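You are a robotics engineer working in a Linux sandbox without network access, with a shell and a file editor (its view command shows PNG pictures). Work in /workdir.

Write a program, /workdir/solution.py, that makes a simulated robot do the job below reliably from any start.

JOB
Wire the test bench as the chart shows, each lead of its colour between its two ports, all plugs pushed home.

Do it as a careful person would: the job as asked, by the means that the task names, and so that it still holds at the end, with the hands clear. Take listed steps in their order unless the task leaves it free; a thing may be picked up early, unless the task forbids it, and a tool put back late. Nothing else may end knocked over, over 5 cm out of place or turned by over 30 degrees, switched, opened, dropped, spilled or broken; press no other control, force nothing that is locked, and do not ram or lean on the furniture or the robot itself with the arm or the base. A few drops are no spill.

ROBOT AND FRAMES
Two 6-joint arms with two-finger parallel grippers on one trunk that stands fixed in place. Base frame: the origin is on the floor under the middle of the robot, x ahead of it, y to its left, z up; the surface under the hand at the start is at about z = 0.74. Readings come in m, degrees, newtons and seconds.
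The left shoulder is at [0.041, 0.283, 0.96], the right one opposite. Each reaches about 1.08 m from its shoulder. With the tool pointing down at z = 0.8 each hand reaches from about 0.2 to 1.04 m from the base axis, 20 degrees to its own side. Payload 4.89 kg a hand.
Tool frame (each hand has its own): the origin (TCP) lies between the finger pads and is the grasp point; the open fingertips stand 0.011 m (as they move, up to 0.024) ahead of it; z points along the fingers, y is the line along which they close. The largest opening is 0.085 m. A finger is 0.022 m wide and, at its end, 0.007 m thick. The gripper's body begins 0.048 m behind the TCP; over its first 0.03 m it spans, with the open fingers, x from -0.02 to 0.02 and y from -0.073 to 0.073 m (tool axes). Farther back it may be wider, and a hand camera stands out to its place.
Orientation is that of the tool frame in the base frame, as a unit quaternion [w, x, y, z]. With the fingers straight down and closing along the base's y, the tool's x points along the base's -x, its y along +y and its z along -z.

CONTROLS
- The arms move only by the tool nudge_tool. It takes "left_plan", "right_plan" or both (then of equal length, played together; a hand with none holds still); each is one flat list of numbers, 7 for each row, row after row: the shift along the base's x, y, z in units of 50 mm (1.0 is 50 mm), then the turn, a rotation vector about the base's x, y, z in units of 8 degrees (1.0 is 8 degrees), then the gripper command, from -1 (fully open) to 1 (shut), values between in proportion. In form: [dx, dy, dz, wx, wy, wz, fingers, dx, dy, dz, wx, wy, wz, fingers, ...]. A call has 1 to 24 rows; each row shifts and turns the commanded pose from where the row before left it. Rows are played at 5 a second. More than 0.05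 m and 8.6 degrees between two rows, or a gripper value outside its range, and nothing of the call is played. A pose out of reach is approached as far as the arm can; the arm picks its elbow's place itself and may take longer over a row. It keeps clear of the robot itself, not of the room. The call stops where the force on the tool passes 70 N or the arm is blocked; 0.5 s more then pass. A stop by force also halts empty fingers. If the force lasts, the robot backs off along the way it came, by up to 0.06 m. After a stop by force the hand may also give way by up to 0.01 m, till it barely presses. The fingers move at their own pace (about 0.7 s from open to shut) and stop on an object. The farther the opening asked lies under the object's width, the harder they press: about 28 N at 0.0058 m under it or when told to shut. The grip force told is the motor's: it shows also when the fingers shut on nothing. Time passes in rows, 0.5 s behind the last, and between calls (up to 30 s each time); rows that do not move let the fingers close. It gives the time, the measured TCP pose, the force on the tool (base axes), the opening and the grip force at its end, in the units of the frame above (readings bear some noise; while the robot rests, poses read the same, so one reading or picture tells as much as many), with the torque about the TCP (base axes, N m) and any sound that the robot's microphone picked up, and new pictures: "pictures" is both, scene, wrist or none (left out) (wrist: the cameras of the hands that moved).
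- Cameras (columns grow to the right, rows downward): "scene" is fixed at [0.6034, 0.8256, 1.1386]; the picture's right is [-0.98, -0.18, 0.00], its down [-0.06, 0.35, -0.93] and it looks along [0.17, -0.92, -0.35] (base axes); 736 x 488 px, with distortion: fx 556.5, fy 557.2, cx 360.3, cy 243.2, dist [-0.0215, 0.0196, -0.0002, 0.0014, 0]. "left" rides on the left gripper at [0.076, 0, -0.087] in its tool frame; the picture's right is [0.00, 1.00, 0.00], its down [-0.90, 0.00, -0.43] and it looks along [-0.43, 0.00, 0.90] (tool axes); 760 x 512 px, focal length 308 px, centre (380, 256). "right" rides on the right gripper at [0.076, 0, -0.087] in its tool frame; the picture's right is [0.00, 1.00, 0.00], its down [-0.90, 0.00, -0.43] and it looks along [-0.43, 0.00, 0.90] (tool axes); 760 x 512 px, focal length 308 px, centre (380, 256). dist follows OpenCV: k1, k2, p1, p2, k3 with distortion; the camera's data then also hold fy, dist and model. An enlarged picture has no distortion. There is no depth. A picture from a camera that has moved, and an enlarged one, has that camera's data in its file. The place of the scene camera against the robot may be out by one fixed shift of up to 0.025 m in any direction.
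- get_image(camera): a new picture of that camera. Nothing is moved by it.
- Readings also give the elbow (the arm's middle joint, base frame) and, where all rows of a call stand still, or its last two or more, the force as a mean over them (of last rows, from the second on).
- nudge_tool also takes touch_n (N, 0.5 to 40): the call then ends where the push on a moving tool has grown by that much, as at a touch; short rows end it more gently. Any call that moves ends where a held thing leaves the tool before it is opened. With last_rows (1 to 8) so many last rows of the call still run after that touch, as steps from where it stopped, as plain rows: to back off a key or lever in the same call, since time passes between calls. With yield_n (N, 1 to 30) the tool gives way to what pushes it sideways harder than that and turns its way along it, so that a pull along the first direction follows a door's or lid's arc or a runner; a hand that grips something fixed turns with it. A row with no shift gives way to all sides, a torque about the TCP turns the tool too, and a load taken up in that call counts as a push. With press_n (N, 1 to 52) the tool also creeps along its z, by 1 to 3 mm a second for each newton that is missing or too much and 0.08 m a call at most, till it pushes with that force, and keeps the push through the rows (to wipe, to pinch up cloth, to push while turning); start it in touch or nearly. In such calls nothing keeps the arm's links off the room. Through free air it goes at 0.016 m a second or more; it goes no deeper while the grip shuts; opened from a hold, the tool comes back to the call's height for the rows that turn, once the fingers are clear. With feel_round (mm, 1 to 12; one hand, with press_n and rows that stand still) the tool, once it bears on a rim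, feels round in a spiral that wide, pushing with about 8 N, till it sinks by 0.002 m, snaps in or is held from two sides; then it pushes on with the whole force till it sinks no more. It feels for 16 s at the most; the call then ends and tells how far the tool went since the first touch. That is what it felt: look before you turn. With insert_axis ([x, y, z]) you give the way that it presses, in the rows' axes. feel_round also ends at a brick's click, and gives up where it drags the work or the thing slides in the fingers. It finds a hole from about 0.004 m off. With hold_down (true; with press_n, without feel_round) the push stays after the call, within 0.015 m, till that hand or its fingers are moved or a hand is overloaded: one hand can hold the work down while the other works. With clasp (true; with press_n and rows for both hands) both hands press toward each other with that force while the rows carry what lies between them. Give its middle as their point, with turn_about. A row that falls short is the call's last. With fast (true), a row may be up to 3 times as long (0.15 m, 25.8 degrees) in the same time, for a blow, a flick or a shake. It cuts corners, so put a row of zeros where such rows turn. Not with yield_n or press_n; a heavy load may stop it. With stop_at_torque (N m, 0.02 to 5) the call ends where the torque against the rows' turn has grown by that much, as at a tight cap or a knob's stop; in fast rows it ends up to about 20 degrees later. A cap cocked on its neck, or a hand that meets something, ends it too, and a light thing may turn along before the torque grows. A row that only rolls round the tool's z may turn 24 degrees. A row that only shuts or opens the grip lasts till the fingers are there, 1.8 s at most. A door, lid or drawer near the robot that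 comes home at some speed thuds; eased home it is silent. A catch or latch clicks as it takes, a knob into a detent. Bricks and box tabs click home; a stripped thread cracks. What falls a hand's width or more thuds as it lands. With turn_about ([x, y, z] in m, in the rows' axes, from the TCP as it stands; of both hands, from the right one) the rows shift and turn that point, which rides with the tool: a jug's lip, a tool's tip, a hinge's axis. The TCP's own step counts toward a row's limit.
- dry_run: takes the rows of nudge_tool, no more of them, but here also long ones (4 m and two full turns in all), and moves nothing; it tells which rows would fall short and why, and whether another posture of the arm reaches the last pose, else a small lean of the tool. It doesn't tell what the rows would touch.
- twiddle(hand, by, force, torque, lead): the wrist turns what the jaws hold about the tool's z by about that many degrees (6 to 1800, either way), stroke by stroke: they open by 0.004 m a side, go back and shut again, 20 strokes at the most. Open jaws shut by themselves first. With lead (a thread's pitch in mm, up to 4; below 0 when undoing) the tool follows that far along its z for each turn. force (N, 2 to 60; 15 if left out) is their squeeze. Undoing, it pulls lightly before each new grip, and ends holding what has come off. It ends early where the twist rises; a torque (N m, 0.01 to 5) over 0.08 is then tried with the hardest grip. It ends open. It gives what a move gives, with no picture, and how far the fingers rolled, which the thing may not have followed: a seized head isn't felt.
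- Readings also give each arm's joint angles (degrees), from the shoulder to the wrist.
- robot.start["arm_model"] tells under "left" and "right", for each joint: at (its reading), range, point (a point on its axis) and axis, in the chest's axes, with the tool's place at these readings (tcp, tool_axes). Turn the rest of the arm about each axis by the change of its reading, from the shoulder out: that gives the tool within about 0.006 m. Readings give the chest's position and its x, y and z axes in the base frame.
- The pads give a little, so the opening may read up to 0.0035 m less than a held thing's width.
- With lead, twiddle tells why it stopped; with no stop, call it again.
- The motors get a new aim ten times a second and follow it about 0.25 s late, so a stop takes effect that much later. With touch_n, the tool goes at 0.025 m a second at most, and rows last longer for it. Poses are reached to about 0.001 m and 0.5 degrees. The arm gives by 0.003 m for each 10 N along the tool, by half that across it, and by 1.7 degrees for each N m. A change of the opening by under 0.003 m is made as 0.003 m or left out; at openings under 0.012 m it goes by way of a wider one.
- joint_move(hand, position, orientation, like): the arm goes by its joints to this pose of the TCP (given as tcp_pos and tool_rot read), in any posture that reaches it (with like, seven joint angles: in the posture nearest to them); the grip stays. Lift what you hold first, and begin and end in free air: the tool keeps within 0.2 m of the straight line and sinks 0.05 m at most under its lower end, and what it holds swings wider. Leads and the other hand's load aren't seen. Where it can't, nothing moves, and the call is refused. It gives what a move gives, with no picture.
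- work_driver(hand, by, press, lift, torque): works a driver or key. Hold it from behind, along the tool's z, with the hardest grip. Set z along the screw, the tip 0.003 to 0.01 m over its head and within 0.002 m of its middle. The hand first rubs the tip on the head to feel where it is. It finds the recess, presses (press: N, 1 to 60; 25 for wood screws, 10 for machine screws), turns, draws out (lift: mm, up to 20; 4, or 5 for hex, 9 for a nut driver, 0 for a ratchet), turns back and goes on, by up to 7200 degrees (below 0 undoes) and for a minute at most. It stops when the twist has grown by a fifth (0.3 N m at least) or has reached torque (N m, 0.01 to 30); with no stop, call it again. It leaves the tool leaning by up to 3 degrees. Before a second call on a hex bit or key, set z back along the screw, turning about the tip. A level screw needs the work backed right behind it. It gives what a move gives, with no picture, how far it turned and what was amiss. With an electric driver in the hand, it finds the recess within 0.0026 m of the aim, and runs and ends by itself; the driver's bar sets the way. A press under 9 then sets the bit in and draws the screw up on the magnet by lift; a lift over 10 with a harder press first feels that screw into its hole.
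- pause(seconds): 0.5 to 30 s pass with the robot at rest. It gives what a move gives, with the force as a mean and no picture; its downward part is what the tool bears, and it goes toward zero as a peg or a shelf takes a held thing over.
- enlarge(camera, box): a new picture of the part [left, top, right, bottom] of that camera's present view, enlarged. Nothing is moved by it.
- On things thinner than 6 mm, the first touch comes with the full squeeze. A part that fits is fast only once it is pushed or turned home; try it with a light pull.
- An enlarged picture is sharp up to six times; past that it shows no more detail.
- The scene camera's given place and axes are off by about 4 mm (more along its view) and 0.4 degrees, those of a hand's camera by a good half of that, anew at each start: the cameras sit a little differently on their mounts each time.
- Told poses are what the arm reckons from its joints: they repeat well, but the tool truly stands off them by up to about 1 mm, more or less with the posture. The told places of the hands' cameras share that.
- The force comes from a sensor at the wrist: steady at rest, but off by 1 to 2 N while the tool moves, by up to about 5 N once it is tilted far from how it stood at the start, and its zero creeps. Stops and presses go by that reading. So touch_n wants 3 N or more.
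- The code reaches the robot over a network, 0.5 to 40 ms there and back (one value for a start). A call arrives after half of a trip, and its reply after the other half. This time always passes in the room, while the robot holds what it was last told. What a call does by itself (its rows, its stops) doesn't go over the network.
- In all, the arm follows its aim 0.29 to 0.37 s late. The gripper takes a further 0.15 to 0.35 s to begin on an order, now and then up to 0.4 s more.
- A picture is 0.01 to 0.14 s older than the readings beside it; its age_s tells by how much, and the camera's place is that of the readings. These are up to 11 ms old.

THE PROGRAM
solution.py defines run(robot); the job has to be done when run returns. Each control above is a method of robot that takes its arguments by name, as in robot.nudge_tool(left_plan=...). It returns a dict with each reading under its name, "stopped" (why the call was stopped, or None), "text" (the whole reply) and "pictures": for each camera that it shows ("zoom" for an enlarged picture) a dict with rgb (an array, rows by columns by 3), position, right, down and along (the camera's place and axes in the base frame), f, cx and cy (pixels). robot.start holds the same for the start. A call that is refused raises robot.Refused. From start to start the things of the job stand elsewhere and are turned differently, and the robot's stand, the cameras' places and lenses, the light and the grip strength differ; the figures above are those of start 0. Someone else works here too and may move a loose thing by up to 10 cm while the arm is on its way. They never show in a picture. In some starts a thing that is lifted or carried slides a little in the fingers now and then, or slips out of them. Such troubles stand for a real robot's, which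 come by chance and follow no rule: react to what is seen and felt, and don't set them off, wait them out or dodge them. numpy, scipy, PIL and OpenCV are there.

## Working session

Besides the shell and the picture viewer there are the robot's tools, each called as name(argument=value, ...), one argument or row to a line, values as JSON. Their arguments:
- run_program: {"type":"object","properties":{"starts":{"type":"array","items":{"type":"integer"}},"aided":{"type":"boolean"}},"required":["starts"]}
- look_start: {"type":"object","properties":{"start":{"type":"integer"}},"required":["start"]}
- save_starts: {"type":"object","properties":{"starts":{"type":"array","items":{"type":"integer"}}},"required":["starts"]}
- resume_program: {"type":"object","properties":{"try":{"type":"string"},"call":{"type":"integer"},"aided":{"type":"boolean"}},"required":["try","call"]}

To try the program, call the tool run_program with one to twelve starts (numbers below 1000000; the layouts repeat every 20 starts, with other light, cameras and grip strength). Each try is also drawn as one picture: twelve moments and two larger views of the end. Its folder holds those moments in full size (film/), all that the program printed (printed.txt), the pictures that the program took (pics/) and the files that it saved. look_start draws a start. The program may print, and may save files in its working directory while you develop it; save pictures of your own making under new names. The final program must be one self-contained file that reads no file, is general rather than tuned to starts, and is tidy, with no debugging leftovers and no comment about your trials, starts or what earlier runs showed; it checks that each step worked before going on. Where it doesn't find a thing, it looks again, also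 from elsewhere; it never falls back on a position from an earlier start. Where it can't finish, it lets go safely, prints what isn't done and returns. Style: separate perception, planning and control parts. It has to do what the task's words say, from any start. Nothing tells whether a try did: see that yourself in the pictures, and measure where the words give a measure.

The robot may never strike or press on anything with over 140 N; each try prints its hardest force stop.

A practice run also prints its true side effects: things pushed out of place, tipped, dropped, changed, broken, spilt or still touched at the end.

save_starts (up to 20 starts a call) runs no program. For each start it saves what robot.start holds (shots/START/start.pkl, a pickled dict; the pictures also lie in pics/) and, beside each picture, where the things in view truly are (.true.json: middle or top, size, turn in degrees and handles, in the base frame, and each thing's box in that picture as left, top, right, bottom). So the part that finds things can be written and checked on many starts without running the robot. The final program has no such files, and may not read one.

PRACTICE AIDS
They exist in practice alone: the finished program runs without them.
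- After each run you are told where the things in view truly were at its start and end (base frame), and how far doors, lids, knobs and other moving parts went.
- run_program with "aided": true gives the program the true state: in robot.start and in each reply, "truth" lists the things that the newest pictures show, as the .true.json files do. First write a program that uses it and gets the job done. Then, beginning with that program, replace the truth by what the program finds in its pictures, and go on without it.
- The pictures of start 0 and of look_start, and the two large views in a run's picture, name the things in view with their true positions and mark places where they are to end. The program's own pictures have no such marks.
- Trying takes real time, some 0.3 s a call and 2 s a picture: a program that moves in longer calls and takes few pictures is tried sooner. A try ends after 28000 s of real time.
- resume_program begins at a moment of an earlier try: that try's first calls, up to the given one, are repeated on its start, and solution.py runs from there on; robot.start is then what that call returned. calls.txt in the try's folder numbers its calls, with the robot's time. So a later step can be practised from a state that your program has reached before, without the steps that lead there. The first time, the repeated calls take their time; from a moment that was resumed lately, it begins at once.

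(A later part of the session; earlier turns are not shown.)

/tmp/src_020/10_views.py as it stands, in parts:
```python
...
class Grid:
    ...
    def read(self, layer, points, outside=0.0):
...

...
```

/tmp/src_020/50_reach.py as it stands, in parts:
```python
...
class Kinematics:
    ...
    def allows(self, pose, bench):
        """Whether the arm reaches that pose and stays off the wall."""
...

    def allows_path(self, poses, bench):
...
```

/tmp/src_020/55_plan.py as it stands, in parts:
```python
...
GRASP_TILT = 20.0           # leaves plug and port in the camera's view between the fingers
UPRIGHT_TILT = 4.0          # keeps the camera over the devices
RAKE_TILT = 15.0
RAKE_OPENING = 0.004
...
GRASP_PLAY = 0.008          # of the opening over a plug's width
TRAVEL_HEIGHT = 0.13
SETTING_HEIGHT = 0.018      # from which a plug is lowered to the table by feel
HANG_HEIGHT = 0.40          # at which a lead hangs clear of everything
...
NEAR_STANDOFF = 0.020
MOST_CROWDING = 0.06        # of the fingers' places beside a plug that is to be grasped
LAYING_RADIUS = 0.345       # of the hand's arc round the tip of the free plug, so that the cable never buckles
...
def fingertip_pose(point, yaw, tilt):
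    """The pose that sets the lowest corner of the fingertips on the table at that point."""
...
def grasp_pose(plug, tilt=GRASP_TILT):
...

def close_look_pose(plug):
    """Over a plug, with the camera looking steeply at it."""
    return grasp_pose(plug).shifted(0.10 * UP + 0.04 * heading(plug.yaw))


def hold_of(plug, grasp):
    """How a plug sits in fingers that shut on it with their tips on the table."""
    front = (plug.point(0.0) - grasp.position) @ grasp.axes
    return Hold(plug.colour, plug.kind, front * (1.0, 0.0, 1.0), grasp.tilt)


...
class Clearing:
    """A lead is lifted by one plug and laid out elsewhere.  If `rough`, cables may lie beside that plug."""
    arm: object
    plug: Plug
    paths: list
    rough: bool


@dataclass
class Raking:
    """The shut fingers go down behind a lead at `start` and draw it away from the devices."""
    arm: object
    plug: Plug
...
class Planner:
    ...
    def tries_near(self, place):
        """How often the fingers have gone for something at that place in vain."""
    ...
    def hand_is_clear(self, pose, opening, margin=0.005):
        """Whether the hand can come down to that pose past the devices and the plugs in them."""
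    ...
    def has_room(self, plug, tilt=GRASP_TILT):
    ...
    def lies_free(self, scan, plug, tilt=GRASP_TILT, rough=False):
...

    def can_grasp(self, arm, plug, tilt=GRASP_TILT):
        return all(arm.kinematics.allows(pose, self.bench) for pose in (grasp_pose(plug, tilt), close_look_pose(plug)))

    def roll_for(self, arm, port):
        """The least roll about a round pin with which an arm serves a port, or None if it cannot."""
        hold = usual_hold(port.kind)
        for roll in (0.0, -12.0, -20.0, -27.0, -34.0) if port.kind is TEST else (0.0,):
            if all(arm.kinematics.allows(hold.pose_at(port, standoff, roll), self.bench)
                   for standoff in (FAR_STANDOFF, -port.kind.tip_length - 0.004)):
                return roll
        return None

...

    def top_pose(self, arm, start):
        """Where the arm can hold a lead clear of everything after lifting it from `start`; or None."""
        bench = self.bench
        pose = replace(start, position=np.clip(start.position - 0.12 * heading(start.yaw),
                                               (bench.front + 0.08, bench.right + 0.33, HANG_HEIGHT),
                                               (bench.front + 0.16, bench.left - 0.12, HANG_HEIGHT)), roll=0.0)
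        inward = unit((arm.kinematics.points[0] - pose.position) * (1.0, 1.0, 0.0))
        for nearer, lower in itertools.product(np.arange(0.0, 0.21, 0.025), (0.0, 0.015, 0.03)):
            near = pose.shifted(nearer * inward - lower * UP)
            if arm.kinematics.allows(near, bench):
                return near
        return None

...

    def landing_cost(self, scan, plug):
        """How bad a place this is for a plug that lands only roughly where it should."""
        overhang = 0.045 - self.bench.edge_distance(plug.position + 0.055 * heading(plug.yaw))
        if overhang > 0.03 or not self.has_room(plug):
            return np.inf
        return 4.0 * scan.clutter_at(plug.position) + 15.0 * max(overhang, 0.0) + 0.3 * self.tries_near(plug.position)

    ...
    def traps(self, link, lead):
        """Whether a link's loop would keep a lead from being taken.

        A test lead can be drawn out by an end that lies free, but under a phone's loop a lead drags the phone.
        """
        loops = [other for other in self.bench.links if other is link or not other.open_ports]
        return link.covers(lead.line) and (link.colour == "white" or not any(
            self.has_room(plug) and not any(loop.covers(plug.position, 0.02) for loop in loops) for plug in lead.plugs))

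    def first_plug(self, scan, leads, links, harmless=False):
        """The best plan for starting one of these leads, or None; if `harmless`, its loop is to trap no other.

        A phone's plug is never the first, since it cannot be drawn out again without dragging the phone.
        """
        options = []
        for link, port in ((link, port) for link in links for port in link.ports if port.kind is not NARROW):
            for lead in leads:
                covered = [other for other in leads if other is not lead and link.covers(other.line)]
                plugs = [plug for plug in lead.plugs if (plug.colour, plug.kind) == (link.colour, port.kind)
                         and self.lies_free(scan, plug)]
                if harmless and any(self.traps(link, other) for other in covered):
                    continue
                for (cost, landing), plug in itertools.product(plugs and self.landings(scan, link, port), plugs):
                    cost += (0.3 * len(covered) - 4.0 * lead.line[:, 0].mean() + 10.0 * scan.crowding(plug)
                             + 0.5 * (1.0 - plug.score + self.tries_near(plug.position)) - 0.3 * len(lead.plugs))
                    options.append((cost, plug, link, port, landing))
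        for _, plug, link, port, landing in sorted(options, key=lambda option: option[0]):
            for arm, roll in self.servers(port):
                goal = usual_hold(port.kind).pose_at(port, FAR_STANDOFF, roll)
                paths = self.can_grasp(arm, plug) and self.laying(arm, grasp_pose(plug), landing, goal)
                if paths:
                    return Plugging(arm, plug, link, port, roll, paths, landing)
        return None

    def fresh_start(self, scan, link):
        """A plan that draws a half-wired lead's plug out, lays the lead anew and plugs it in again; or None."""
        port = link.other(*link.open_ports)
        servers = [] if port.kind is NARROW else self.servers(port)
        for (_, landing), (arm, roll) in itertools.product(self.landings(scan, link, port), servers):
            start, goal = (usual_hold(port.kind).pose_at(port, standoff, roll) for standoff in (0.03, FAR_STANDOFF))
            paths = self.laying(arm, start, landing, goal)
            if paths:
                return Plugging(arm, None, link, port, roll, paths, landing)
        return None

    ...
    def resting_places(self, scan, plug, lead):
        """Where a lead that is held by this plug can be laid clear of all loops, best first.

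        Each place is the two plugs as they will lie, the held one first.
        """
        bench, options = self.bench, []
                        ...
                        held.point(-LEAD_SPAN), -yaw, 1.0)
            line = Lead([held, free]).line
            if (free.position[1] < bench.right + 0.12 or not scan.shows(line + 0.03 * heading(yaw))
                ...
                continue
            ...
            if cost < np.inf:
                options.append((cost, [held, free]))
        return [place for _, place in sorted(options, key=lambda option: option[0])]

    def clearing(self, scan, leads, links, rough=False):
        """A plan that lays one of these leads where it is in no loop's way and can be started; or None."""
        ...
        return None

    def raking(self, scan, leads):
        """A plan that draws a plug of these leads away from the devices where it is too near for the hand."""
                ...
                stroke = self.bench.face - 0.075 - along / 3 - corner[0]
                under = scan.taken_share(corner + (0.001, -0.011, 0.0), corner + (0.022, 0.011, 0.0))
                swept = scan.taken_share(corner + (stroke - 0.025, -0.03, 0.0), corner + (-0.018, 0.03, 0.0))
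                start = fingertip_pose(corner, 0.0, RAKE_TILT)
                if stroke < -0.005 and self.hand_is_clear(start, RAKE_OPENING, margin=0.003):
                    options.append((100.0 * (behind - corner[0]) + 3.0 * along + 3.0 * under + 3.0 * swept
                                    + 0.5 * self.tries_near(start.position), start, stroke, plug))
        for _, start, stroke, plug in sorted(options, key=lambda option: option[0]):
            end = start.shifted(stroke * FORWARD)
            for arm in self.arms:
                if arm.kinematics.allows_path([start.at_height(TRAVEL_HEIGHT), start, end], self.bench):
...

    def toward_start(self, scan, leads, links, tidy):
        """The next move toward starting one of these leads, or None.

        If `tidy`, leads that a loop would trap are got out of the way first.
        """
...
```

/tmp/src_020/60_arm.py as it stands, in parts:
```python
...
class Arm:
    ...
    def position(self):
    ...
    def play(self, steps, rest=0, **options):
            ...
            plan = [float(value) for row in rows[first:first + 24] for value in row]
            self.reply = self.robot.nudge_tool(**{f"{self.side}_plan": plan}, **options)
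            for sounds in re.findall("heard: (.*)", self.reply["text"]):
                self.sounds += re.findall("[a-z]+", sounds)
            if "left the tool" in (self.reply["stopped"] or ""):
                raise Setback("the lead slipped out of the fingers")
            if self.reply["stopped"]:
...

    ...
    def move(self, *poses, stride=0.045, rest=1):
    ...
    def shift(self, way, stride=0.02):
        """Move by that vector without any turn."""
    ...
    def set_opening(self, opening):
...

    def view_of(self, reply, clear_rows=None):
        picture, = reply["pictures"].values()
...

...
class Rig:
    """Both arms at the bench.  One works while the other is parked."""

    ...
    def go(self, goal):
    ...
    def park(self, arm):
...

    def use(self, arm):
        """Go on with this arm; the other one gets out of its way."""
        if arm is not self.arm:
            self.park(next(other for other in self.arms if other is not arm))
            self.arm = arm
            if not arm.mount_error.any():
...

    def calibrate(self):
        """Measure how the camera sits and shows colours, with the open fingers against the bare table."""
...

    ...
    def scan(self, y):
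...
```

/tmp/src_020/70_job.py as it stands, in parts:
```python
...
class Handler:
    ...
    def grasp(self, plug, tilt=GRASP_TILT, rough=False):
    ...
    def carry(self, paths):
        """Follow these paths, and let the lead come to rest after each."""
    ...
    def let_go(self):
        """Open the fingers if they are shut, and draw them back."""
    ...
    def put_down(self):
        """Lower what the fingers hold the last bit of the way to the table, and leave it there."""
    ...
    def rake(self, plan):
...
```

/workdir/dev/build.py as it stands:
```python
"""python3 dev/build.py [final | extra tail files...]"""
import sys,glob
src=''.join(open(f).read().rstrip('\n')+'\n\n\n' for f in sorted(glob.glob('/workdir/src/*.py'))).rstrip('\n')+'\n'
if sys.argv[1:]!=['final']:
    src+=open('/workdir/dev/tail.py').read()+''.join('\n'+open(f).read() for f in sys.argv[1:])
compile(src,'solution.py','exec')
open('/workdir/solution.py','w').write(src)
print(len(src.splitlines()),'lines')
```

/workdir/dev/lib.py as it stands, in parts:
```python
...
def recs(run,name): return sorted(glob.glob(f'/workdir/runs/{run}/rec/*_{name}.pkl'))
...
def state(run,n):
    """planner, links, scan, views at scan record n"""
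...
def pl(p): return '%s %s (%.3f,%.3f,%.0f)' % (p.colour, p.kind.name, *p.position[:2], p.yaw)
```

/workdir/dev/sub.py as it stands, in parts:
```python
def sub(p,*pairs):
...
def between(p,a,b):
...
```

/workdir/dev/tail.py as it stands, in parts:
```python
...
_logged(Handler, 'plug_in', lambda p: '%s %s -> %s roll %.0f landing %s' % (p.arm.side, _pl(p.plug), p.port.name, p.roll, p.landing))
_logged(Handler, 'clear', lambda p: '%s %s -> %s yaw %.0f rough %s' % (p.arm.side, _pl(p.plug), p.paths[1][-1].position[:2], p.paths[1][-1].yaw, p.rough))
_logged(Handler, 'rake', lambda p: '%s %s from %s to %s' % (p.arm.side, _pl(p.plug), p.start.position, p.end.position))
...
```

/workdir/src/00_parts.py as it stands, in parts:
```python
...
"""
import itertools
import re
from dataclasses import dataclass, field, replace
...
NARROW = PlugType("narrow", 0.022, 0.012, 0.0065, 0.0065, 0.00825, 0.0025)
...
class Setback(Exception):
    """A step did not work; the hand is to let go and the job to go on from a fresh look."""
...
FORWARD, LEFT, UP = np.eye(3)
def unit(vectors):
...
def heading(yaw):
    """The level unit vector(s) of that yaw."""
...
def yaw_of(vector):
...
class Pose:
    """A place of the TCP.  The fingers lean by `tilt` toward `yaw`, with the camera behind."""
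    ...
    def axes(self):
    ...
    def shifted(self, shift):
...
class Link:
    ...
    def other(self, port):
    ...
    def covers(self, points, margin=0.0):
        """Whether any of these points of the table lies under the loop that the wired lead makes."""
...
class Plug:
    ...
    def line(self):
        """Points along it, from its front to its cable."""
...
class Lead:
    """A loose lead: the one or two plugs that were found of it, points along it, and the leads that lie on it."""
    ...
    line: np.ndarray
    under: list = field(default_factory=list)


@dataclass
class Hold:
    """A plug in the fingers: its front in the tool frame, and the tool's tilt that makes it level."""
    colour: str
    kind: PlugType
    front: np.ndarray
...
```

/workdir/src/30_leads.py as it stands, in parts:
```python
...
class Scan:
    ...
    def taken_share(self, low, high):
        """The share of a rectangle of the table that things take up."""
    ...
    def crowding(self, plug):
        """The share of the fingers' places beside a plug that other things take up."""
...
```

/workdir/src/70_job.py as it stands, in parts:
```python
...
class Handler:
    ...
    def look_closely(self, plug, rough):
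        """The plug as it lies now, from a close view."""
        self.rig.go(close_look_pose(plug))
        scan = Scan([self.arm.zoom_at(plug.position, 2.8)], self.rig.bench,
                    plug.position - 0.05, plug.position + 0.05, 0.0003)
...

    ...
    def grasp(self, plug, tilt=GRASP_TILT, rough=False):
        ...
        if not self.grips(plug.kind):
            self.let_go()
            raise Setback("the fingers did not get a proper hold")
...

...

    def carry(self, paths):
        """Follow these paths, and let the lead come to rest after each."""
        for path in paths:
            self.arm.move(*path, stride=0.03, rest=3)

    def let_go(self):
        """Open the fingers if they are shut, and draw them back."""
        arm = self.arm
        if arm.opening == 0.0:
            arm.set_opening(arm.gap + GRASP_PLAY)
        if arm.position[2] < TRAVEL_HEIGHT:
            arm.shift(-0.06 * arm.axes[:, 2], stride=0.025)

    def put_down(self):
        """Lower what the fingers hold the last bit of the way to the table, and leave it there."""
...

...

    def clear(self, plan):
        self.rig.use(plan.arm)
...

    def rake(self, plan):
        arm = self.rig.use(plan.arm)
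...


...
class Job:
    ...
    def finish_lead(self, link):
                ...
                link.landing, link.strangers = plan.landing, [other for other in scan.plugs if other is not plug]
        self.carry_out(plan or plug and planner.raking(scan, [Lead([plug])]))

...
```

View /tmp/a.png

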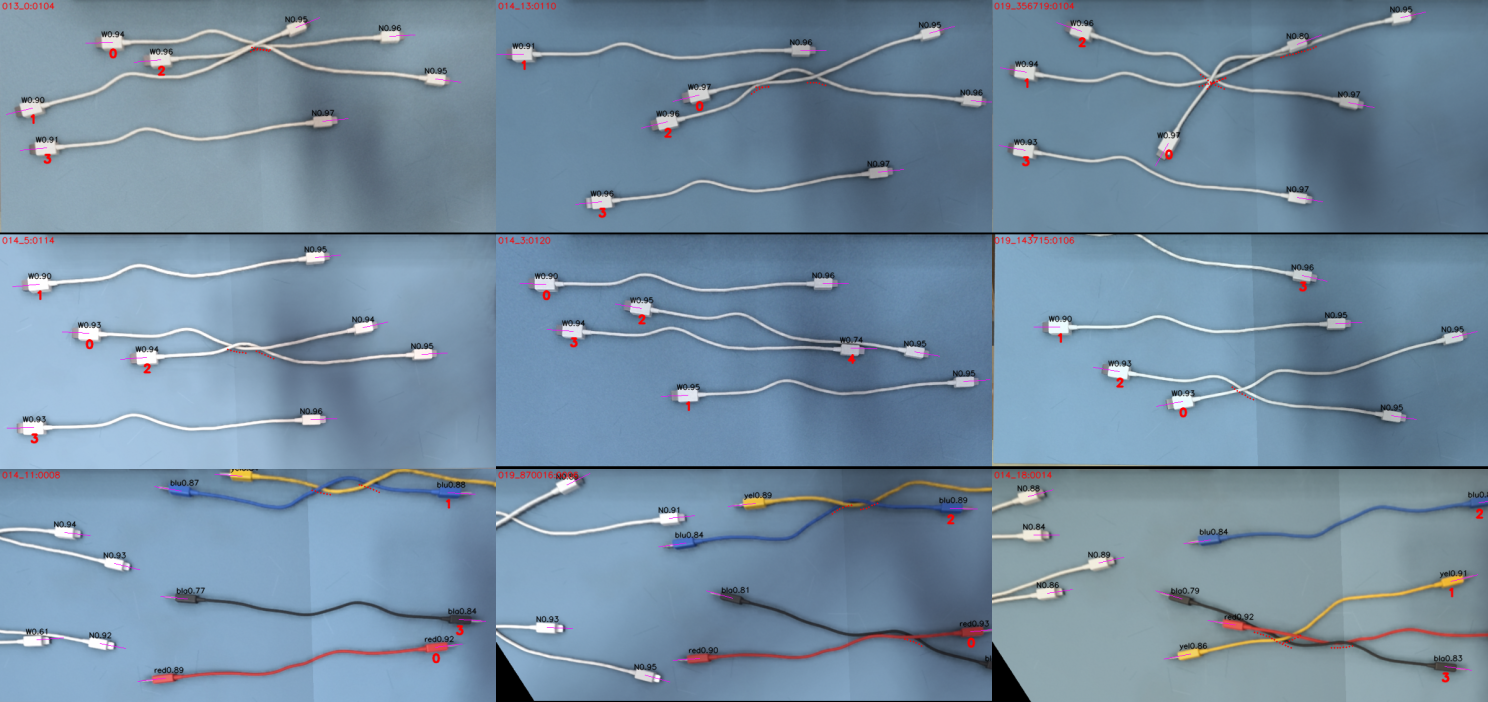

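```bash
cd /workdir && cat > /tmp/ed.py <<'EOF'
exec(open('/workdir/dev/sub.py').read())
sub('00_parts.py',('import itertools\n','import functools\nimport itertools\n'),
('''    under: list = field(default_factory=list)

''','''    under: list = field(default_factory=list)

    @property
    def twin(self):
        """The lead that is twisted round this one, so that each lies on the other; or None."""
        return self.under[0] if len(self.under) == 1 and self.under[0].under == [self] else None

'''))
sub('55_plan.py',
(between('55_plan.py','def close_look_pose','def hold_of'),''),
('''    """A lead is lifted by one plug and laid out elsewhere.  If `rough`, cables may lie beside that plug."""
    arm: object
    plug: Plug
    paths: list
    rough: bool
''','''    """A lead is lifted by one plug and laid out elsewhere.

    If `rough`, cables may lie beside that plug.  Meanwhile the other hand holds the plug `anchor`, if any.
    """
    arm: object
    plug: Plug
    tilt: float
    paths: list
    rough: bool = False
    anchor: Plug = None
'''),
(between('55_plan.py','    def can_grasp','    def roll_for'),
'''    def close_look(self, arm, plug):
        """The pose over a plug from which the arm's camera looks most steeply at it, or None."""
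        poses = (grasp_pose(plug).shifted(0.10 * UP + ahead * heading(plug.yaw)) for ahead in (0.04, 0.015, -0.01))
        return next((pose for pose in poses if arm.kinematics.allows(pose, self.bench)), None)

    def can_grasp(self, arm, plug, tilt=GRASP_TILT):
        return arm.kinematics.allows(grasp_pose(plug, tilt), self.bench) and self.close_look(arm, plug) is not None

    @functools.lru_cache(maxsize=32)
    def grasps(self, plug):
        """The arms and tilts with which a plug can be grasped."""
        return [(arm, tilt) for tilt in (UPRIGHT_TILT, GRASP_TILT) if self.has_room(plug, tilt)
                for arm in self.arms if self.can_grasp(arm, plug, tilt)]

'''),
(between('55_plan.py','    def top_pose','    def landing_cost'),
'''    def lifting(self, arm, start, drawn=False):
        """The path that lifts a lead clear of everything from the hold at `start`, or None.

        The lead is peeled off the table or, if `drawn`, first drawn out along itself.
        """
        bench, ahead = self.bench, heading(start.yaw)
        path = [start.shifted(0.05 * UP), start.shifted(0.17 * ahead + 0.16 * UP) if drawn else start.shifted(0.07 * UP)]
        top = replace(start, position=np.clip(path[-1].position - 0.12 * ahead,
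                                              (bench.front + 0.125, bench.right + 0.33, HANG_HEIGHT),
                                              (bench.front + 0.16, bench.left - 0.12, HANG_HEIGHT)), roll=0.0)
        inward = unit((arm.kinematics.points[0] - top.position) * (1.0, 1.0, 0.0))
        for nearer, lower in itertools.product(np.arange(0.0, 0.21, 0.025), (0.0, 0.015, 0.03)):
            near = top.shifted(nearer * inward - lower * UP)
            if arm.kinematics.allows(near, bench):
                return path + [near] if arm.kinematics.allows_path(path + [near], bench) else None
        return None

    def laying(self, arm, lift, landing, goal):
        """Three paths for a lead: the lift, the way to hang over `landing`, and the arc that lays it toward `goal`.

        Returns None if the arm cannot follow them.
        """
        way = unit((goal.position - landing) * (1.0, 1.0, 0.0))
        for drag, lean in ((0.015, 0.0), (0.015, -18.0), (0.015, 18.0), (0.05, 0.0)) if lift else ():
            tip = landing - (0.018 + drag) * way
            arc = [Pose(tip + (LAYING_RADIUS + 0.003 * count) * (np.cos(angle) * way + np.sin(angle) * UP),
                        yaw_of(way), lift[-1].tilt, lean * max(1.0 - count / 3, 0.0))
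                   for count, angle in enumerate(np.radians([71.0, 60.0, 48.0, 36.0, 25.0, 16.0]))]
            hang = arc[0].shifted(0.045 * UP)
            if arm.kinematics.allows_path([lift[-1], hang, *arc, goal], self.bench):
                return [lift, [hang], [*arc, goal]]
        return None

'''),
('''            self.has_room(plug) and not any(loop.covers(plug.position, 0.02) for loop in loops) for plug in lead.plugs))''',
'''            self.grasps(plug) and not any(loop.covers(plug.position, 0.02) for loop in loops) for plug in lead.plugs))'''),
('''                    cost += (0.3 * len(covered) - 4.0 * lead.line[:, 0].mean() + 10.0 * scan.crowding(plug)
                             + 0.5 * (1.0 - plug.score + self.tries_near(plug.position)) - 0.3 * len(lead.plugs))
''','''                    cost += (0.3 * (len(covered) - len(lead.plugs)) + 0.5 * len(lead.under)
                             - 4.0 * lead.line[:, 0].mean() + 10.0 * scan.crowding(plug)
                             + 0.5 * (1.0 - plug.score + self.tries_near(plug.position)))
'''),
('''                paths = self.can_grasp(arm, plug) and self.laying(arm, grasp_pose(plug), landing, goal)
''','''                lift = (arm, GRASP_TILT) in self.grasps(plug) and self.lifting(arm, grasp_pose(plug))
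                paths = self.laying(arm, lift, landing, goal)
'''),
('paths = self.laying(arm, start, landing, goal)','paths = self.laying(arm, self.lifting(arm, start), landing, goal)'),
('line = Lead([held, free]).line','line = np.linspace(held.position, free.position, 18)'),
('        Each place is the two plugs as they will lie, the held one first.','        Each place is the lead as it will lie, with the held plug first.'),
('options.append((cost, [held, free]))','options.append((cost, Lead([held, free], line)))'),
(between('55_plan.py','    def clearing(','    def raking('),
'''    def laying_aside(self, scan, plug, lead, links, arms, drawn=False):
        """A plan for one of these arms to lay a lead where it is in no loop's way and can be started; or None."""
        lifts = [(arm, tilt, self.lifting(arm, grasp_pose(plug, tilt), drawn))
                 for arm, tilt in self.grasps(plug) if arm in arms]
        for place, (arm, tilt, lift) in itertools.product(lifts and self.resting_places(scan, plug, lead)[:40], lifts):
            held, free = place.plugs
            paths = self.laying(arm, lift, free.position, grasp_pose(held, tilt).shifted(SETTING_HEIGHT * UP))
            if paths and self.first_plug(scan, [place], links):
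                return Clearing(arm, plug, tilt, paths)
        return None

    def clearing(self, scan, leads, links, rough=False):
        """A plan that lays one of these leads aside, or None."""
        options = [(10.0 * scan.crowding(plug) - lead.line[:, 0].mean() + 0.02 * (plug.kind is NARROW)
                    + 0.3 * len(lead.under) + self.tries_near(plug.position), plug, lead)
                   for lead in leads for plug in lead.plugs if self.lies_free(scan, plug, UPRIGHT_TILT, rough)]
        for _, plug, lead in sorted(options, key=lambda option: option[0]):
            plan = self.laying_aside(scan, plug, lead, links, self.arms)
            if plan:
                return replace(plan, rough=rough)
        return None

    def parting(self, scan, leads, links):
        """A plan that draws a twisted lead out of its twin, which the other hand holds by the far end; or None."""
        options = [(plug, lead, anchor) for lead in leads if lead.twin
                   for plug, anchor in itertools.product(lead.plugs, lead.twin.plugs)
                   if abs(plug.position[1] - anchor.position[1]) > HANDS_APART
                   and all(self.lies_free(scan, end, UPRIGHT_TILT) for end in (plug, anchor))]
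        for plug, lead, anchor in sorted(options, key=lambda option: -option[1].line[:, 0].mean()):
            arm, helper = self.arms if plug.position[1] > anchor.position[1] else self.arms[::-1]
            plan = ((helper, UPRIGHT_TILT) in self.grasps(anchor)
                    and self.laying_aside(scan, plug, lead, links, [arm], drawn=True))
            if plan:
                return replace(plan, anchor=anchor)
        return None

'''),
(between('55_plan.py','                under = scan.taken_share','        for _, start, stroke, plug in'),
'''                start = fingertip_pose(corner, 0.0, RAKE_TILT)
                if stroke < -0.005 and self.hand_is_clear(start, RAKE_OPENING, margin=0.003):
                    under = scan.taken_share(corner + (0.001, -0.011, 0.0), corner + (0.022, 0.011, 0.0))
                    swept = scan.taken_share(corner + (stroke - 0.025, -0.03, 0.0), corner + (-0.018, 0.03, 0.0))
                    options.append((100.0 * (behind - corner[0]) + 3.0 * along + 3.0 * under + 3.0 * swept
                                    + 0.5 * self.tries_near(start.position), start, stroke, plug))
'''),
(between('55_plan.py','        If `tidy`, leads that',None),
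'''        If `tidy`, twisted leads are parted first, and leads that a loop would trap are got out of the way.
        """
        in_the_way = [lead for lead in leads if tidy and any(self.traps(link, lead) for link in links)]
        return (tidy and self.parting(scan, leads, links) or self.first_plug(scan, leads, links, harmless=True)
                or self.clearing(scan, in_the_way, links) or self.raking(scan, in_the_way)
                or self.clearing(scan, in_the_way, links, rough=True) or self.first_plug(scan, leads, links)
                or self.clearing(scan, leads, links) or self.raking(scan, leads)
                or self.clearing(scan, leads, links, rough=True))


'''),
('''MOST_CROWDING =''','''HANDS_APART = 0.28          # at the least, when both work at once
MOST_CROWDING ='''))
sub('60_arm.py',
('''    def view_of(''','''    def let_go(self):
        """Open the fingers if they are shut, and draw them back."""
        if self.opening == 0.0:
            self.set_opening(self.gap + GRASP_PLAY)
        if self.position[2] < TRAVEL_HEIGHT:
            self.shift(-0.06 * self.axes[:, 2], stride=0.025)

    def view_of('''),
('''            self.reply = self.robot.nudge_tool(**{f"{self.side}_plan": plan}, **options)
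''','''            try:
                self.reply = self.robot.nudge_tool(**{f"{self.side}_plan": plan}, **options)
            except self.robot.Refused as refusal:
                raise Setback(f"a move was refused: {refusal}") from refusal
'''),
('''    """Both arms at the bench.  One works while the other is parked."""''','''    """Both arms at the bench.  One works while the other is parked or holds a lead down."""'''),
('''    def use(self, arm):
        """Go on with this arm; the other one gets out of its way."""
        if arm is not self.arm:
            self.park(next(other for other in self.arms if other is not arm))
''','''    def other(self, arm):
        return self.arms[arm is self.arms[0]]

    def use(self, arm):
        """Go on with this arm; the other one gets out of its way."""
        if arm is not self.arm:
            self.park(self.other(arm))
'''),
('''    def calibrate(self):''','''    @contextlib.contextmanager
    def beside(self, helper):
        """Work with the other arm while this one keeps its hold; then it lets go and is parked."""
        self.arm = self.other(helper)
        try:
            yield
        finally:
            helper.let_go()
            self.park(helper)

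    def calibrate(self):'''))
sub('00_parts.py',('import functools\n','import contextlib\nimport functools\n'))
s=open('/workdir/src/70_job.py').read()
s=s.replace(between('70_job.py','    def let_go','    def put_down'),'').replace('self.let_go()','self.arm.let_go()')
open('/workdir/src/70_job.py','w').write(s)
sub('70_job.py',
('''        self.rig.go(close_look_pose(plug))
''','''        self.rig.go(self.rig.planner.close_look(self.arm, plug))
'''),
(between('70_job.py','    def carry(','    def put_down'),
'''    def carry(self, paths):
        """Follow these paths, and let the lead come to rest after each."""
        for path in paths:
            self.arm.move(*path, stride=0.03, rest=3)

'''),
(between('70_job.py','    def clear(','    def rake('),
'''    def hold_down(self, plan):
        """Take the plan's anchor with the other hand.  That keeps it till the context ends."""
        helper = self.rig.use(self.rig.other(plan.arm))
        self.grasp(plan.anchor, UPRIGHT_TILT)
        return self.rig.beside(helper)

    def clear(self, plan):
        self.rig.use(plan.arm)
        with self.hold_down(plan) if plan.anchor else contextlib.nullcontext():
            self.grasp(plan.plug, plan.tilt, plan.rough)
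            self.carry(plan.paths[:1])
        self.carry(plan.paths[1:])
        self.put_down()

'''),
('planner.raking(scan, [Lead([plug])])','planner.raking(scan, [Lead([plug], plug.line)])'))
EOF
python3 /tmp/ed.py
sed -i "s/p.paths\[1\]\[-1\].position\[:2\], p.paths\[1\]\[-1\].yaw, p.rough))/p.paths[-1][-1].position[:2], p.paths[-1][-1].yaw, str(p.rough) + (' ANCHOR ' + _pl(p.anchor) if p.anchor else '')))/" dev/tail.py
cat > /tmp/plan.py <<'EOF'
exec(open('/workdir/dev/lib.py').read())
class A:
    def __init__(s,o): s.side,s.kinematics=o.side,o.kinematics
for a in sys.argv[1:]:
    run,ns=a.split(':')
    for n in ns.split(','):
        P,links,sc,v=state(run,int(n)); P.arms=[A(o) for o in P.arms]
        t=[l for l in links if l.open_ports and l.colour!='white']; links=t or [l for l in links if l.open_ports]
        t=time.time(); leads=sc.leads([l.colour for l in links]); p=P.toward_start(sc,leads,links,True)
        print(run,n,type(p).__name__,p and (p.arm.side,pl(p.plug),getattr(p,'anchor',None) and pl(p.anchor),getattr(p,'rough',''),getattr(getattr(p,'port',0),'name','')),'%.0fs'%(time.time()-t),flush=True)
EOF
python3 /tmp/plan.py 022_start305:8,32,80 022_start58206:8,32,84 014_start2:104 014_start5:114 014_start13:110 014_start11:8 019_start870016:8 022_start102:128 019_start143715:8 013_start0:104
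```

```text
022_start305 8 Plugging ('right', 'blue test (0.850,-0.489,-90)', None, '', 'the right blue socket') 1s
022_start305 32 Plugging ('right', 'blue test (0.850,-0.489,-90)', None, '', 'the right blue socket') 2s
022_start305 80 Plugging ('right', 'blue test (0.849,-0.489,-90)', None, '', 'the right blue socket') 1s
022_start58206 8 Raking ('right', 'red test (0.868,-0.277,76)', None, '', '') 3s
022_start58206 32 Raking ('right', 'red test (0.869,-0.277,77)', None, '', '') 1s
022_start58206 84 Raking ('right', 'red test (0.858,-0.285,39)', None, '', '') 1s
014_start2 104 Clearing ('left', 'white wide (0.810,0.347,83)', 'white narrow (0.746,-0.096,-100)', False, '') 2s
014_start5 114 Clearing ('left', 'white wide (0.781,0.323,87)', 'white narrow (0.756,-0.080,-87)', False, '') 2s
014_start13 110 Clearing ('left', 'white wide (0.751,0.196,103)', 'white narrow (0.777,-0.172,-95)', False, '') 3s
014_start11 8 Raking ('right', 'blue test (0.873,-0.189,80)', None, '', '') 2sTraceback (most recent call last):
  File "/tmp/plan.py", line 7, in <module>
    P,links,sc,v=state(run,int(n)); P.arms=[A(o) for o in P.arms]
                 ~~~~~^^^^^^^^^^^^
  File "<string>", line 41, in state
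IndexError: list index out of range
```

```bash
cd /workdir && cat > /tmp/fuzz.py <<'EOF'
exec(open('/workdir/dev/lib.py').read())
import collections,traceback
class A:
    def __init__(s,o): s.side,s.kinematics=o.side,o.kinematics
C=collections.Counter()
for pat in sys.argv[1:]:
  for r in sorted(glob.glob('/workdir/runs/'+pat)):
    run=os.path.basename(r); out=''
    for f in recs(run,'scan')[:40]:
        n=int(os.path.basename(f)[:4]); P,links,sc,v=state(run,n); P.arms=[A(o) for o in P.arms]
        if any(len(l.open_ports)==1 for l in links): continue
        t=[l for l in links if l.open_ports and l.colour!='white']; links=t or [l for l in links if l.open_ports]
        t=time.time()
        try: leads=sc.leads([l.colour for l in links]); p=P.toward_start(sc,leads,links,True)
        except Exception: traceback.print_exc(); continue
        k=type(p).__name__[0]; k='A' if getattr(p,'anchor',None) else 'c' if getattr(p,'rough',0) else k
        out+=k+('(%d:%.0fs)'%(n,time.time()-t) if time.time()-t>10 or k in 'Nc' else '')
    print(run,out,flush=True)
EOF
(python3 /tmp/fuzz.py '019_*' > /tmp/f1.txt 2>&1 & timeout 560 python3 /tmp/fuzz.py '014_*' '013_*' > /tmp/f2.txt 2>&1; wait); cat /tmp/f1.txt /tmp/f2.txt
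```

```text
019_start143715 CPPPCPPPP
019_start265512 PPPPCCPPPP
019_start356719 PPPPCCPPPP
019_start412907 PPPPCCPPCP
019_start58206 
019_start731204 PPPPPPPP
019_start870016 RPPPPCPPPP
019_start990010 PPPPPPPP
014_start11 RRPPPPCPPPP
014_start13 PPPPPACPPPP
014_start17 RPPPPPPPP
014_start18 PPPPCPPPP
014_start2 PPPPAPCCCCCCc(294:1s)c(300:2s)CR
014_start3 PPPPPPPPP
014_start5 PPPPAAPPP
014_start9 PPPPPCPPPP
013_start0 PPPPCCPPPP
013_start1 RRRRRPCCPPPP
013_start14 PPPPCCPPPP
013_start8 PPPPPCPPPP
```

```bash
cd /workdir && python3 dev/build.py dev/x_inject.py && rm -rf /tmp/src_024 && cp -r src /tmp/src_024
```

```text
2175 lines
```

run_program(
  starts=[58206,102,305,4413,900011,900016],
)

```text
start 58206: the program ran to its end; ended at 2023 s after 1012 calls; force stops 0; side effects: none; picture: runs/024_start58206/film.png
truly, at the start (base frame, m): white charging lead middle [0.687, 0.134, 0.742]; wide plug middle [0.68, 0.301, 0.744], turned 2.0 degrees; narrow plug middle [0.694, -0.03, 0.743], turned -178.0 degrees; white charging lead middle [0.78, 0.027, 0.742]; wide plug middle [0.754, 0.192, 0.744], turned 9.0 degrees; narrow plug middle [0.805, -0.136, 0.743], turned -171.0 degrees; white charging lead middle [0.78, 0.193, 0.743]; wide plug middle [0.723, 0.35, 0.744], turned 20.0 degrees; narrow plug middle [0.837, 0.039, 0.744], turned -160.0 degrees; white charging lead middle [0.824, 0.148, 0.742]; wide plug middle [0.835, 0.314, 0.744], turned -4.0 degrees; narrow plug middle [0.813, -0.017, 0.743], turned 176.0 degrees; red test lead middle [0.812, -0.432, 0.744]; red test plug middle [0.87, -0.275, 0.744], turned -12.0 degrees; red test plug middle [0.751, -0.587, 0.744], turned 162.0 degrees; black test lead middle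 [0.718, -0.372, 0.743]
truly, at the end (base frame, m): white charging lead middle [0.819, 0.026, 0.761]; wide plug middle [0.893, 0.119, 0.78], turned -90.0 degrees; narrow plug middle [0.893, -0.063, 0.78], turned -90.0 degrees; white charging lead middle [0.82, 0.097, 0.76]; wide plug middle [0.893, 0.011, 0.78], turned -90.0 degrees; narrow plug middle [0.893, 0.193, 0.78], turned -90.0 degrees; white charging lead middle [0.821, 0.175, 0.763]; wide plug middle [0.893, 0.083, 0.78], turned -90.0 degrees; narrow plug middle [0.893, 0.277, 0.78], turned -90.0 degrees; white charging lead middle [0.823, -0.051, 0.759]; wide plug middle [0.893, 0.047, 0.78], turned -90.0 degrees; narrow plug middle [0.893, -0.147, 0.78], turned -90.0 degrees; red test lead middle [0.811, -0.286, 0.76]; red test plug middle [0.894, -0.356, 0.78], turned -90.0 degrees; red test plug middle [0.894, -0.225, 0.78], turned -90.0 degrees; black test lead middle [0.805, -0.286, 0.761]
1 setbacks; ['All eight leads are wired as the chart shows.']

start 102: the program ran to its end; ended at 945 s after 520 calls; force stops 0; side effects: none; picture: runs/024_start102/film.png
truly, at the start (base frame, m): white charging lead middle [0.68, 0.163, 0.743]; wide plug middle [0.651, 0.327, 0.744], turned 10.0 degrees; narrow plug middle [0.709, 0.001, 0.744], turned -170.0 degrees; white charging lead middle [0.702, 0.043, 0.742]; wide plug middle [0.74, 0.205, 0.744], turned -13.0 degrees; narrow plug middle [0.664, -0.117, 0.743], turned 167.0 degrees; white charging lead middle [0.796, 0.174, 0.743]; wide plug middle [0.814, 0.34, 0.744], turned -6.0 degrees; narrow plug middle [0.78, 0.01, 0.744], turned 174.0 degrees; white charging lead middle [0.772, 0.062, 0.743]; wide plug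 middle [0.766, 0.225, 0.745], turned 13.0 degrees; narrow plug middle [0.747, -0.1, 0.743], turned 170.0 degrees; red test lead middle [0.672, -0.361, 0.743]; red test plug middle [0.68, -0.193, 0.744], turned -3.0 degrees; red test plug middle [0.665, -0.528, 0.744], turned 177.0 degrees; black test lead middle [0.72, -0.329, 0.743]
truly, at the end (base frame, m): white charging lead middle [0.823, 0.176, 0.76]; wide plug middle [0.893, 0.083, 0.78], turned -90.0 degrees; narrow plug middle [0.893, 0.277, 0.78], turned -90.0 degrees; white charging lead middle [0.82, 0.026, 0.76]; wide plug middle [0.893, 0.119, 0.78], turned -90.0 degrees; narrow plug middle [0.893, -0.063, 0.78], turned -90.0 degrees; white charging lead middle [0.82, 0.097, 0.76]; wide plug middle [0.893, 0.011, 0.78], turned -90.0 degrees; narrow plug middle [0.893, 0.193, 0.78], turned -90.0 degrees; white charging lead middle [0.823, -0.052, 0.76]; wide plug middle [0.893, 0.047, 0.78], turned -90.0 degrees; narrow plug middle [0.893, -0.147, 0.78], turned -90.0 degrees; red test lead middle [0.809, -0.285, 0.762]; red test plug middle [0.894, -0.356, 0.78], turned -90.0 degrees; red test plug middle [0.894, -0.225, 0.78], turned -90.0 degrees; black test lead middle [0.809, -0.295, 0.761]
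1 setbacks; ['All eight leads are wired as the chart shows.']

start 305: the program ran to its end; ended at 930 s after 504 calls; force stops 0; side effects: none; picture: runs/024_start305/film.png
truly, at the start (base frame, m): white charging lead middle [0.672, 0.216, 0.742]; wide plug middle [0.668, 0.383, 0.744], turned 1.0 degrees; narrow plug middle [0.676, 0.051, 0.743], turned -179.0 degrees; white charging lead middle [0.753, 0.08, 0.744]; wide plug middle [0.752, 0.247, 0.745], turned 3.0 degrees; narrow plug middle [0.754, -0.084, 0.743], turned -178.0 degrees; white charging lead middle [0.774, 0.15, 0.744]; wide plug middle [0.781, 0.316, 0.744], turned -2.0 degrees; narrow plug middle [0.786, -0.013, 0.744], turned -169.0 degrees; white charging lead middle [0.856, 0.209, 0.742]; wide plug middle [0.841, 0.375, 0.744], turned 5.0 degrees; narrow plug middle [0.871, 0.045, 0.743], turned -175.0 degrees; red test lead middle [0.667, -0.188, 0.743]; red test plug middle [0.667, -0.021, 0.744], turned 0.0 degrees; red test plug middle [0.671, -0.356, 0.744], turned -179.0 degrees; black test lead middle [0.706, -0.296, 0.743]
truly, at the end (base frame, m): white charging lead middle [0.821, 0.225, 0.763]; wide plug middle [0.893, 0.133, 0.78], turned -90.0 degrees; narrow plug middle [0.893, 0.327, 0.78], turned -90.0 degrees; white charging lead middle [0.82, 0.146, 0.76]; wide plug middle [0.893, 0.061, 0.78], turned -90.0 degrees; narrow plug middle [0.893, 0.243, 0.78], turned -90.0 degrees; white charging lead middle [0.819, 0.076, 0.761]; wide plug middle [0.893, 0.169, 0.78], turned -90.0 degrees; narrow plug middle [0.893, -0.013, 0.78], turned -90.0 degrees; white charging lead middle [0.822, -0.002, 0.76]; wide plug middle [0.893, 0.097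, 0.78], turned -90.0 degrees; narrow plug middle [0.893, -0.097, 0.78], turned -90.0 degrees; red test lead middle [0.811, -0.232, 0.761]; red test plug middle [0.894, -0.306, 0.78], turned -89.0 degrees; red test plug middle [0.894, -0.175, 0.78], turned -90.0 degrees; black test lead middle [0.815, -0.228, 0.765]
0 setbacks; ['All eight leads are wired as the chart shows.']

start 4413: the program ran to its end; ended at 930 s after 494 calls; force stops 0; side effects: none; picture: runs/024_start4413/film.png
truly, at the start (base frame, m): white charging lead middle [0.673, 0.108, 0.742]; wide plug middle [0.655, 0.274, 0.744], turned 6.0 degrees; narrow plug middle [0.69, -0.056, 0.743], turned -174.0 degrees; white charging lead middle [0.804, 0.038, 0.743]; wide plug middle [0.751, 0.196, 0.744], turned 14.0 degrees; narrow plug middle [0.858, -0.119, 0.743], turned -166.0 degrees; white charging lead middle [0.836, 0.202, 0.742]; wide plug middle [0.832, 0.369, 0.744], turned 1.0 degrees; narrow plug middle [0.838, 0.037, 0.743], turned 180.0 degrees; white charging lead middle [0.794, -0.006, 0.743]; wide plug middle [0.784, 0.158, 0.744], turned 13.0 degrees; narrow plug middle [0.777, -0.169, 0.743], turned 174.0 degrees; red test lead middle [0.714, -0.405, 0.743]; red test plug middle [0.696, -0.239, 0.744], turned 6.0 degrees; red test plug middle [0.732, -0.572, 0.744], turned -174.0 degrees; black test lead middle [0.731, -0.302, 0.743]
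truly, at the end (base frame, m): white charging lead middle [0.819, 0.026, 0.761]; wide plug middle [0.893, 0.119, 0.78], turned -90.0 degrees; narrow plug middle [0.893, -0.063, 0.78], turned -90.0 degrees; white charging lead middle [0.82, 0.097, 0.76]; wide plug middle [0.893, 0.011, 0.78], turned -90.0 degrees; narrow plug middle [0.893, 0.193, 0.78], turned -90.0 degrees; white charging lead middle [0.822, -0.051, 0.761]; wide plug middle [0.893, 0.047, 0.78], turned -90.0 degrees; narrow plug middle [0.893, -0.147, 0.78], turned -90.0 degrees; white charging lead middle [0.823, 0.175, 0.76]; wide plug middle [0.893, 0.083, 0.78], turned -90.0 degrees; narrow plug middle [0.893, 0.277, 0.78], turned -90.0 degrees; red test lead middle [0.81, -0.287, 0.763]; red test plug middle [0.894, -0.356, 0.78], turned -90.0 degrees; red test plug middle [0.894, -0.225, 0.78], turned -90.0 degrees; black test lead middle [0.807, -0.286, 0.76]
0 setbacks; ['All eight leads are wired as the chart shows.']

start 900011: the program ran to its end; ended at 1072 s after 563 calls; force stops 0; side effects: none; picture: runs/024_start900011/film.png
truly, at the start (base frame, m): white charging lead middle [0.684, 0.157, 0.742]; wide plug middle [0.677, 0.324, 0.744], turned 2.0 degrees; narrow plug middle [0.69, -0.007, 0.743], turned -178.0 degrees; white charging lead middle [0.716, 0.076, 0.742]; wide plug middle [0.744, 0.24, 0.744], turned -10.0 degrees; narrow plug middle [0.687, -0.087, 0.743], turned 170.0 degrees; white charging lead middle [0.823, 0.055, 0.742]; wide plug middle [0.851, 0.218, 0.744], turned -9.0 degrees; narrow plug middle [0.784, -0.105, 0.743], turned 167.0 degrees; white charging lead middle [0.815, 0.12, 0.744]; wide plug middle [0.801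, 0.287, 0.744], turned 1.0 degrees; narrow plug middle [0.822, -0.045, 0.744], turned 175.0 degrees; red test lead middle [0.665, -0.331, 0.743]; red test plug middle [0.645, -0.165, 0.744], turned 7.0 degrees; red test plug middle [0.685, -0.498, 0.744], turned -173.0 degrees; black test lead middle [0.73, -0.359, 0.743]
truly, at the end (base frame, m): white charging lead middle [0.821, 0.175, 0.764]; wide plug middle [0.893, 0.083, 0.78], turned -90.0 degrees; narrow plug middle [0.893, 0.277, 0.78], turned -90.0 degrees; white charging lead middle [0.819, 0.026, 0.761]; wide plug middle [0.893, 0.119, 0.78], turned -90.0 degrees; narrow plug middle [0.893, -0.062, 0.78], turned -90.0 degrees; white charging lead middle [0.82, 0.097, 0.76]; wide plug middle [0.893, 0.011, 0.78], turned -90.0 degrees; narrow plug middle [0.893, 0.193, 0.78], turned -90.0 degrees; white charging lead middle [0.821, -0.051, 0.762]; wide plug middle [0.893, 0.047, 0.78], turned -90.0 degrees; narrow plug middle [0.893, -0.147, 0.78], turned -90.0 degrees; red test lead middle [0.809, -0.286, 0.764]; red test plug middle [0.894, -0.225, 0.78], turned -90.0 degrees; red test plug middle [0.894, -0.356, 0.78], turned -90.0 degrees; black test lead middle [0.806, -0.285, 0.761]
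3 setbacks; ['All eight leads are wired as the chart shows.']

start 900016: the program ran to its end; ended at 958 s after 526 calls; force stops 0; side effects: none; picture: runs/024_start900016/film.png
truly, at the start (base frame, m): white charging lead middle [0.409, 0.598, 0.743]; wide plug middle [0.296, 0.721, 0.744], turned 42.0 degrees; narrow plug middle [0.52, 0.477, 0.744], turned -137.0 degrees; white charging lead middle [0.48, 0.494, 0.743]; wide plug middle [0.396, 0.638, 0.746], turned 29.0 degrees; narrow plug middle [0.565, 0.352, 0.743], turned -149.0 degrees; white charging lead middle [0.507, 0.642, 0.743]; wide plug middle [0.356, 0.714, 0.744], turned 64.0 degrees; narrow plug middle [0.659, 0.582, 0.744], turned -107.0 degrees; white charging lead middle [0.599, 0.577, 0.742]; wide plug middle [0.482, 0.695, 0.744], turned 49.0 degrees; narrow plug middle [0.719, 0.466, 0.743], turned -129.0 degrees; red test lead middle [0.754, 0.215, 0.743]; red test plug middle [0.625, 0.321, 0.744], turned 51.0 degrees; red test plug middle [0.885, 0.11, 0.745], turned -129.0 degrees; black test lead middle [0.791, 0.203, 0.743]
truly, at the end (base frame, m): white charging lead middle [0.596, 0.561, 0.761]; wide plug middle [0.583, 0.68, 0.78], turned -45.0 degrees; narrow plug middle [0.712, 0.552, 0.78], turned -45.0 degrees; white charging lead middle [0.492, 0.669, 0.763]; wide plug middle [0.608, 0.655, 0.78], turned -45.0 degrees; narrow plug middle [0.471, 0.792, 0.78], turned -45.0 degrees; white charging lead middle [0.547, 0.613, 0.76]; wide plug middle [0.659, 0.604, 0.78], turned -45.0 degrees; narrow plug middle [0.531, 0.733, 0.78], turned -45.0 degrees; white charging lead middle [0.654, 0.51, 0.759]; wide plug middle [0.634, 0.629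, 0.78], turned -45.0 degrees; narrow plug middle [0.771, 0.492, 0.78], turned -45.0 degrees; red test lead middle [0.811, 0.335, 0.76]; red test plug middle [0.827, 0.438, 0.78], turned -45.0 degrees; red test plug middle [0.92, 0.345, 0.78], turned -45.0 degrees; black test lead middle [0.807, 0.332, 0.762]
3 setbacks; ['All eight leads are wired as the chart shows.']
```

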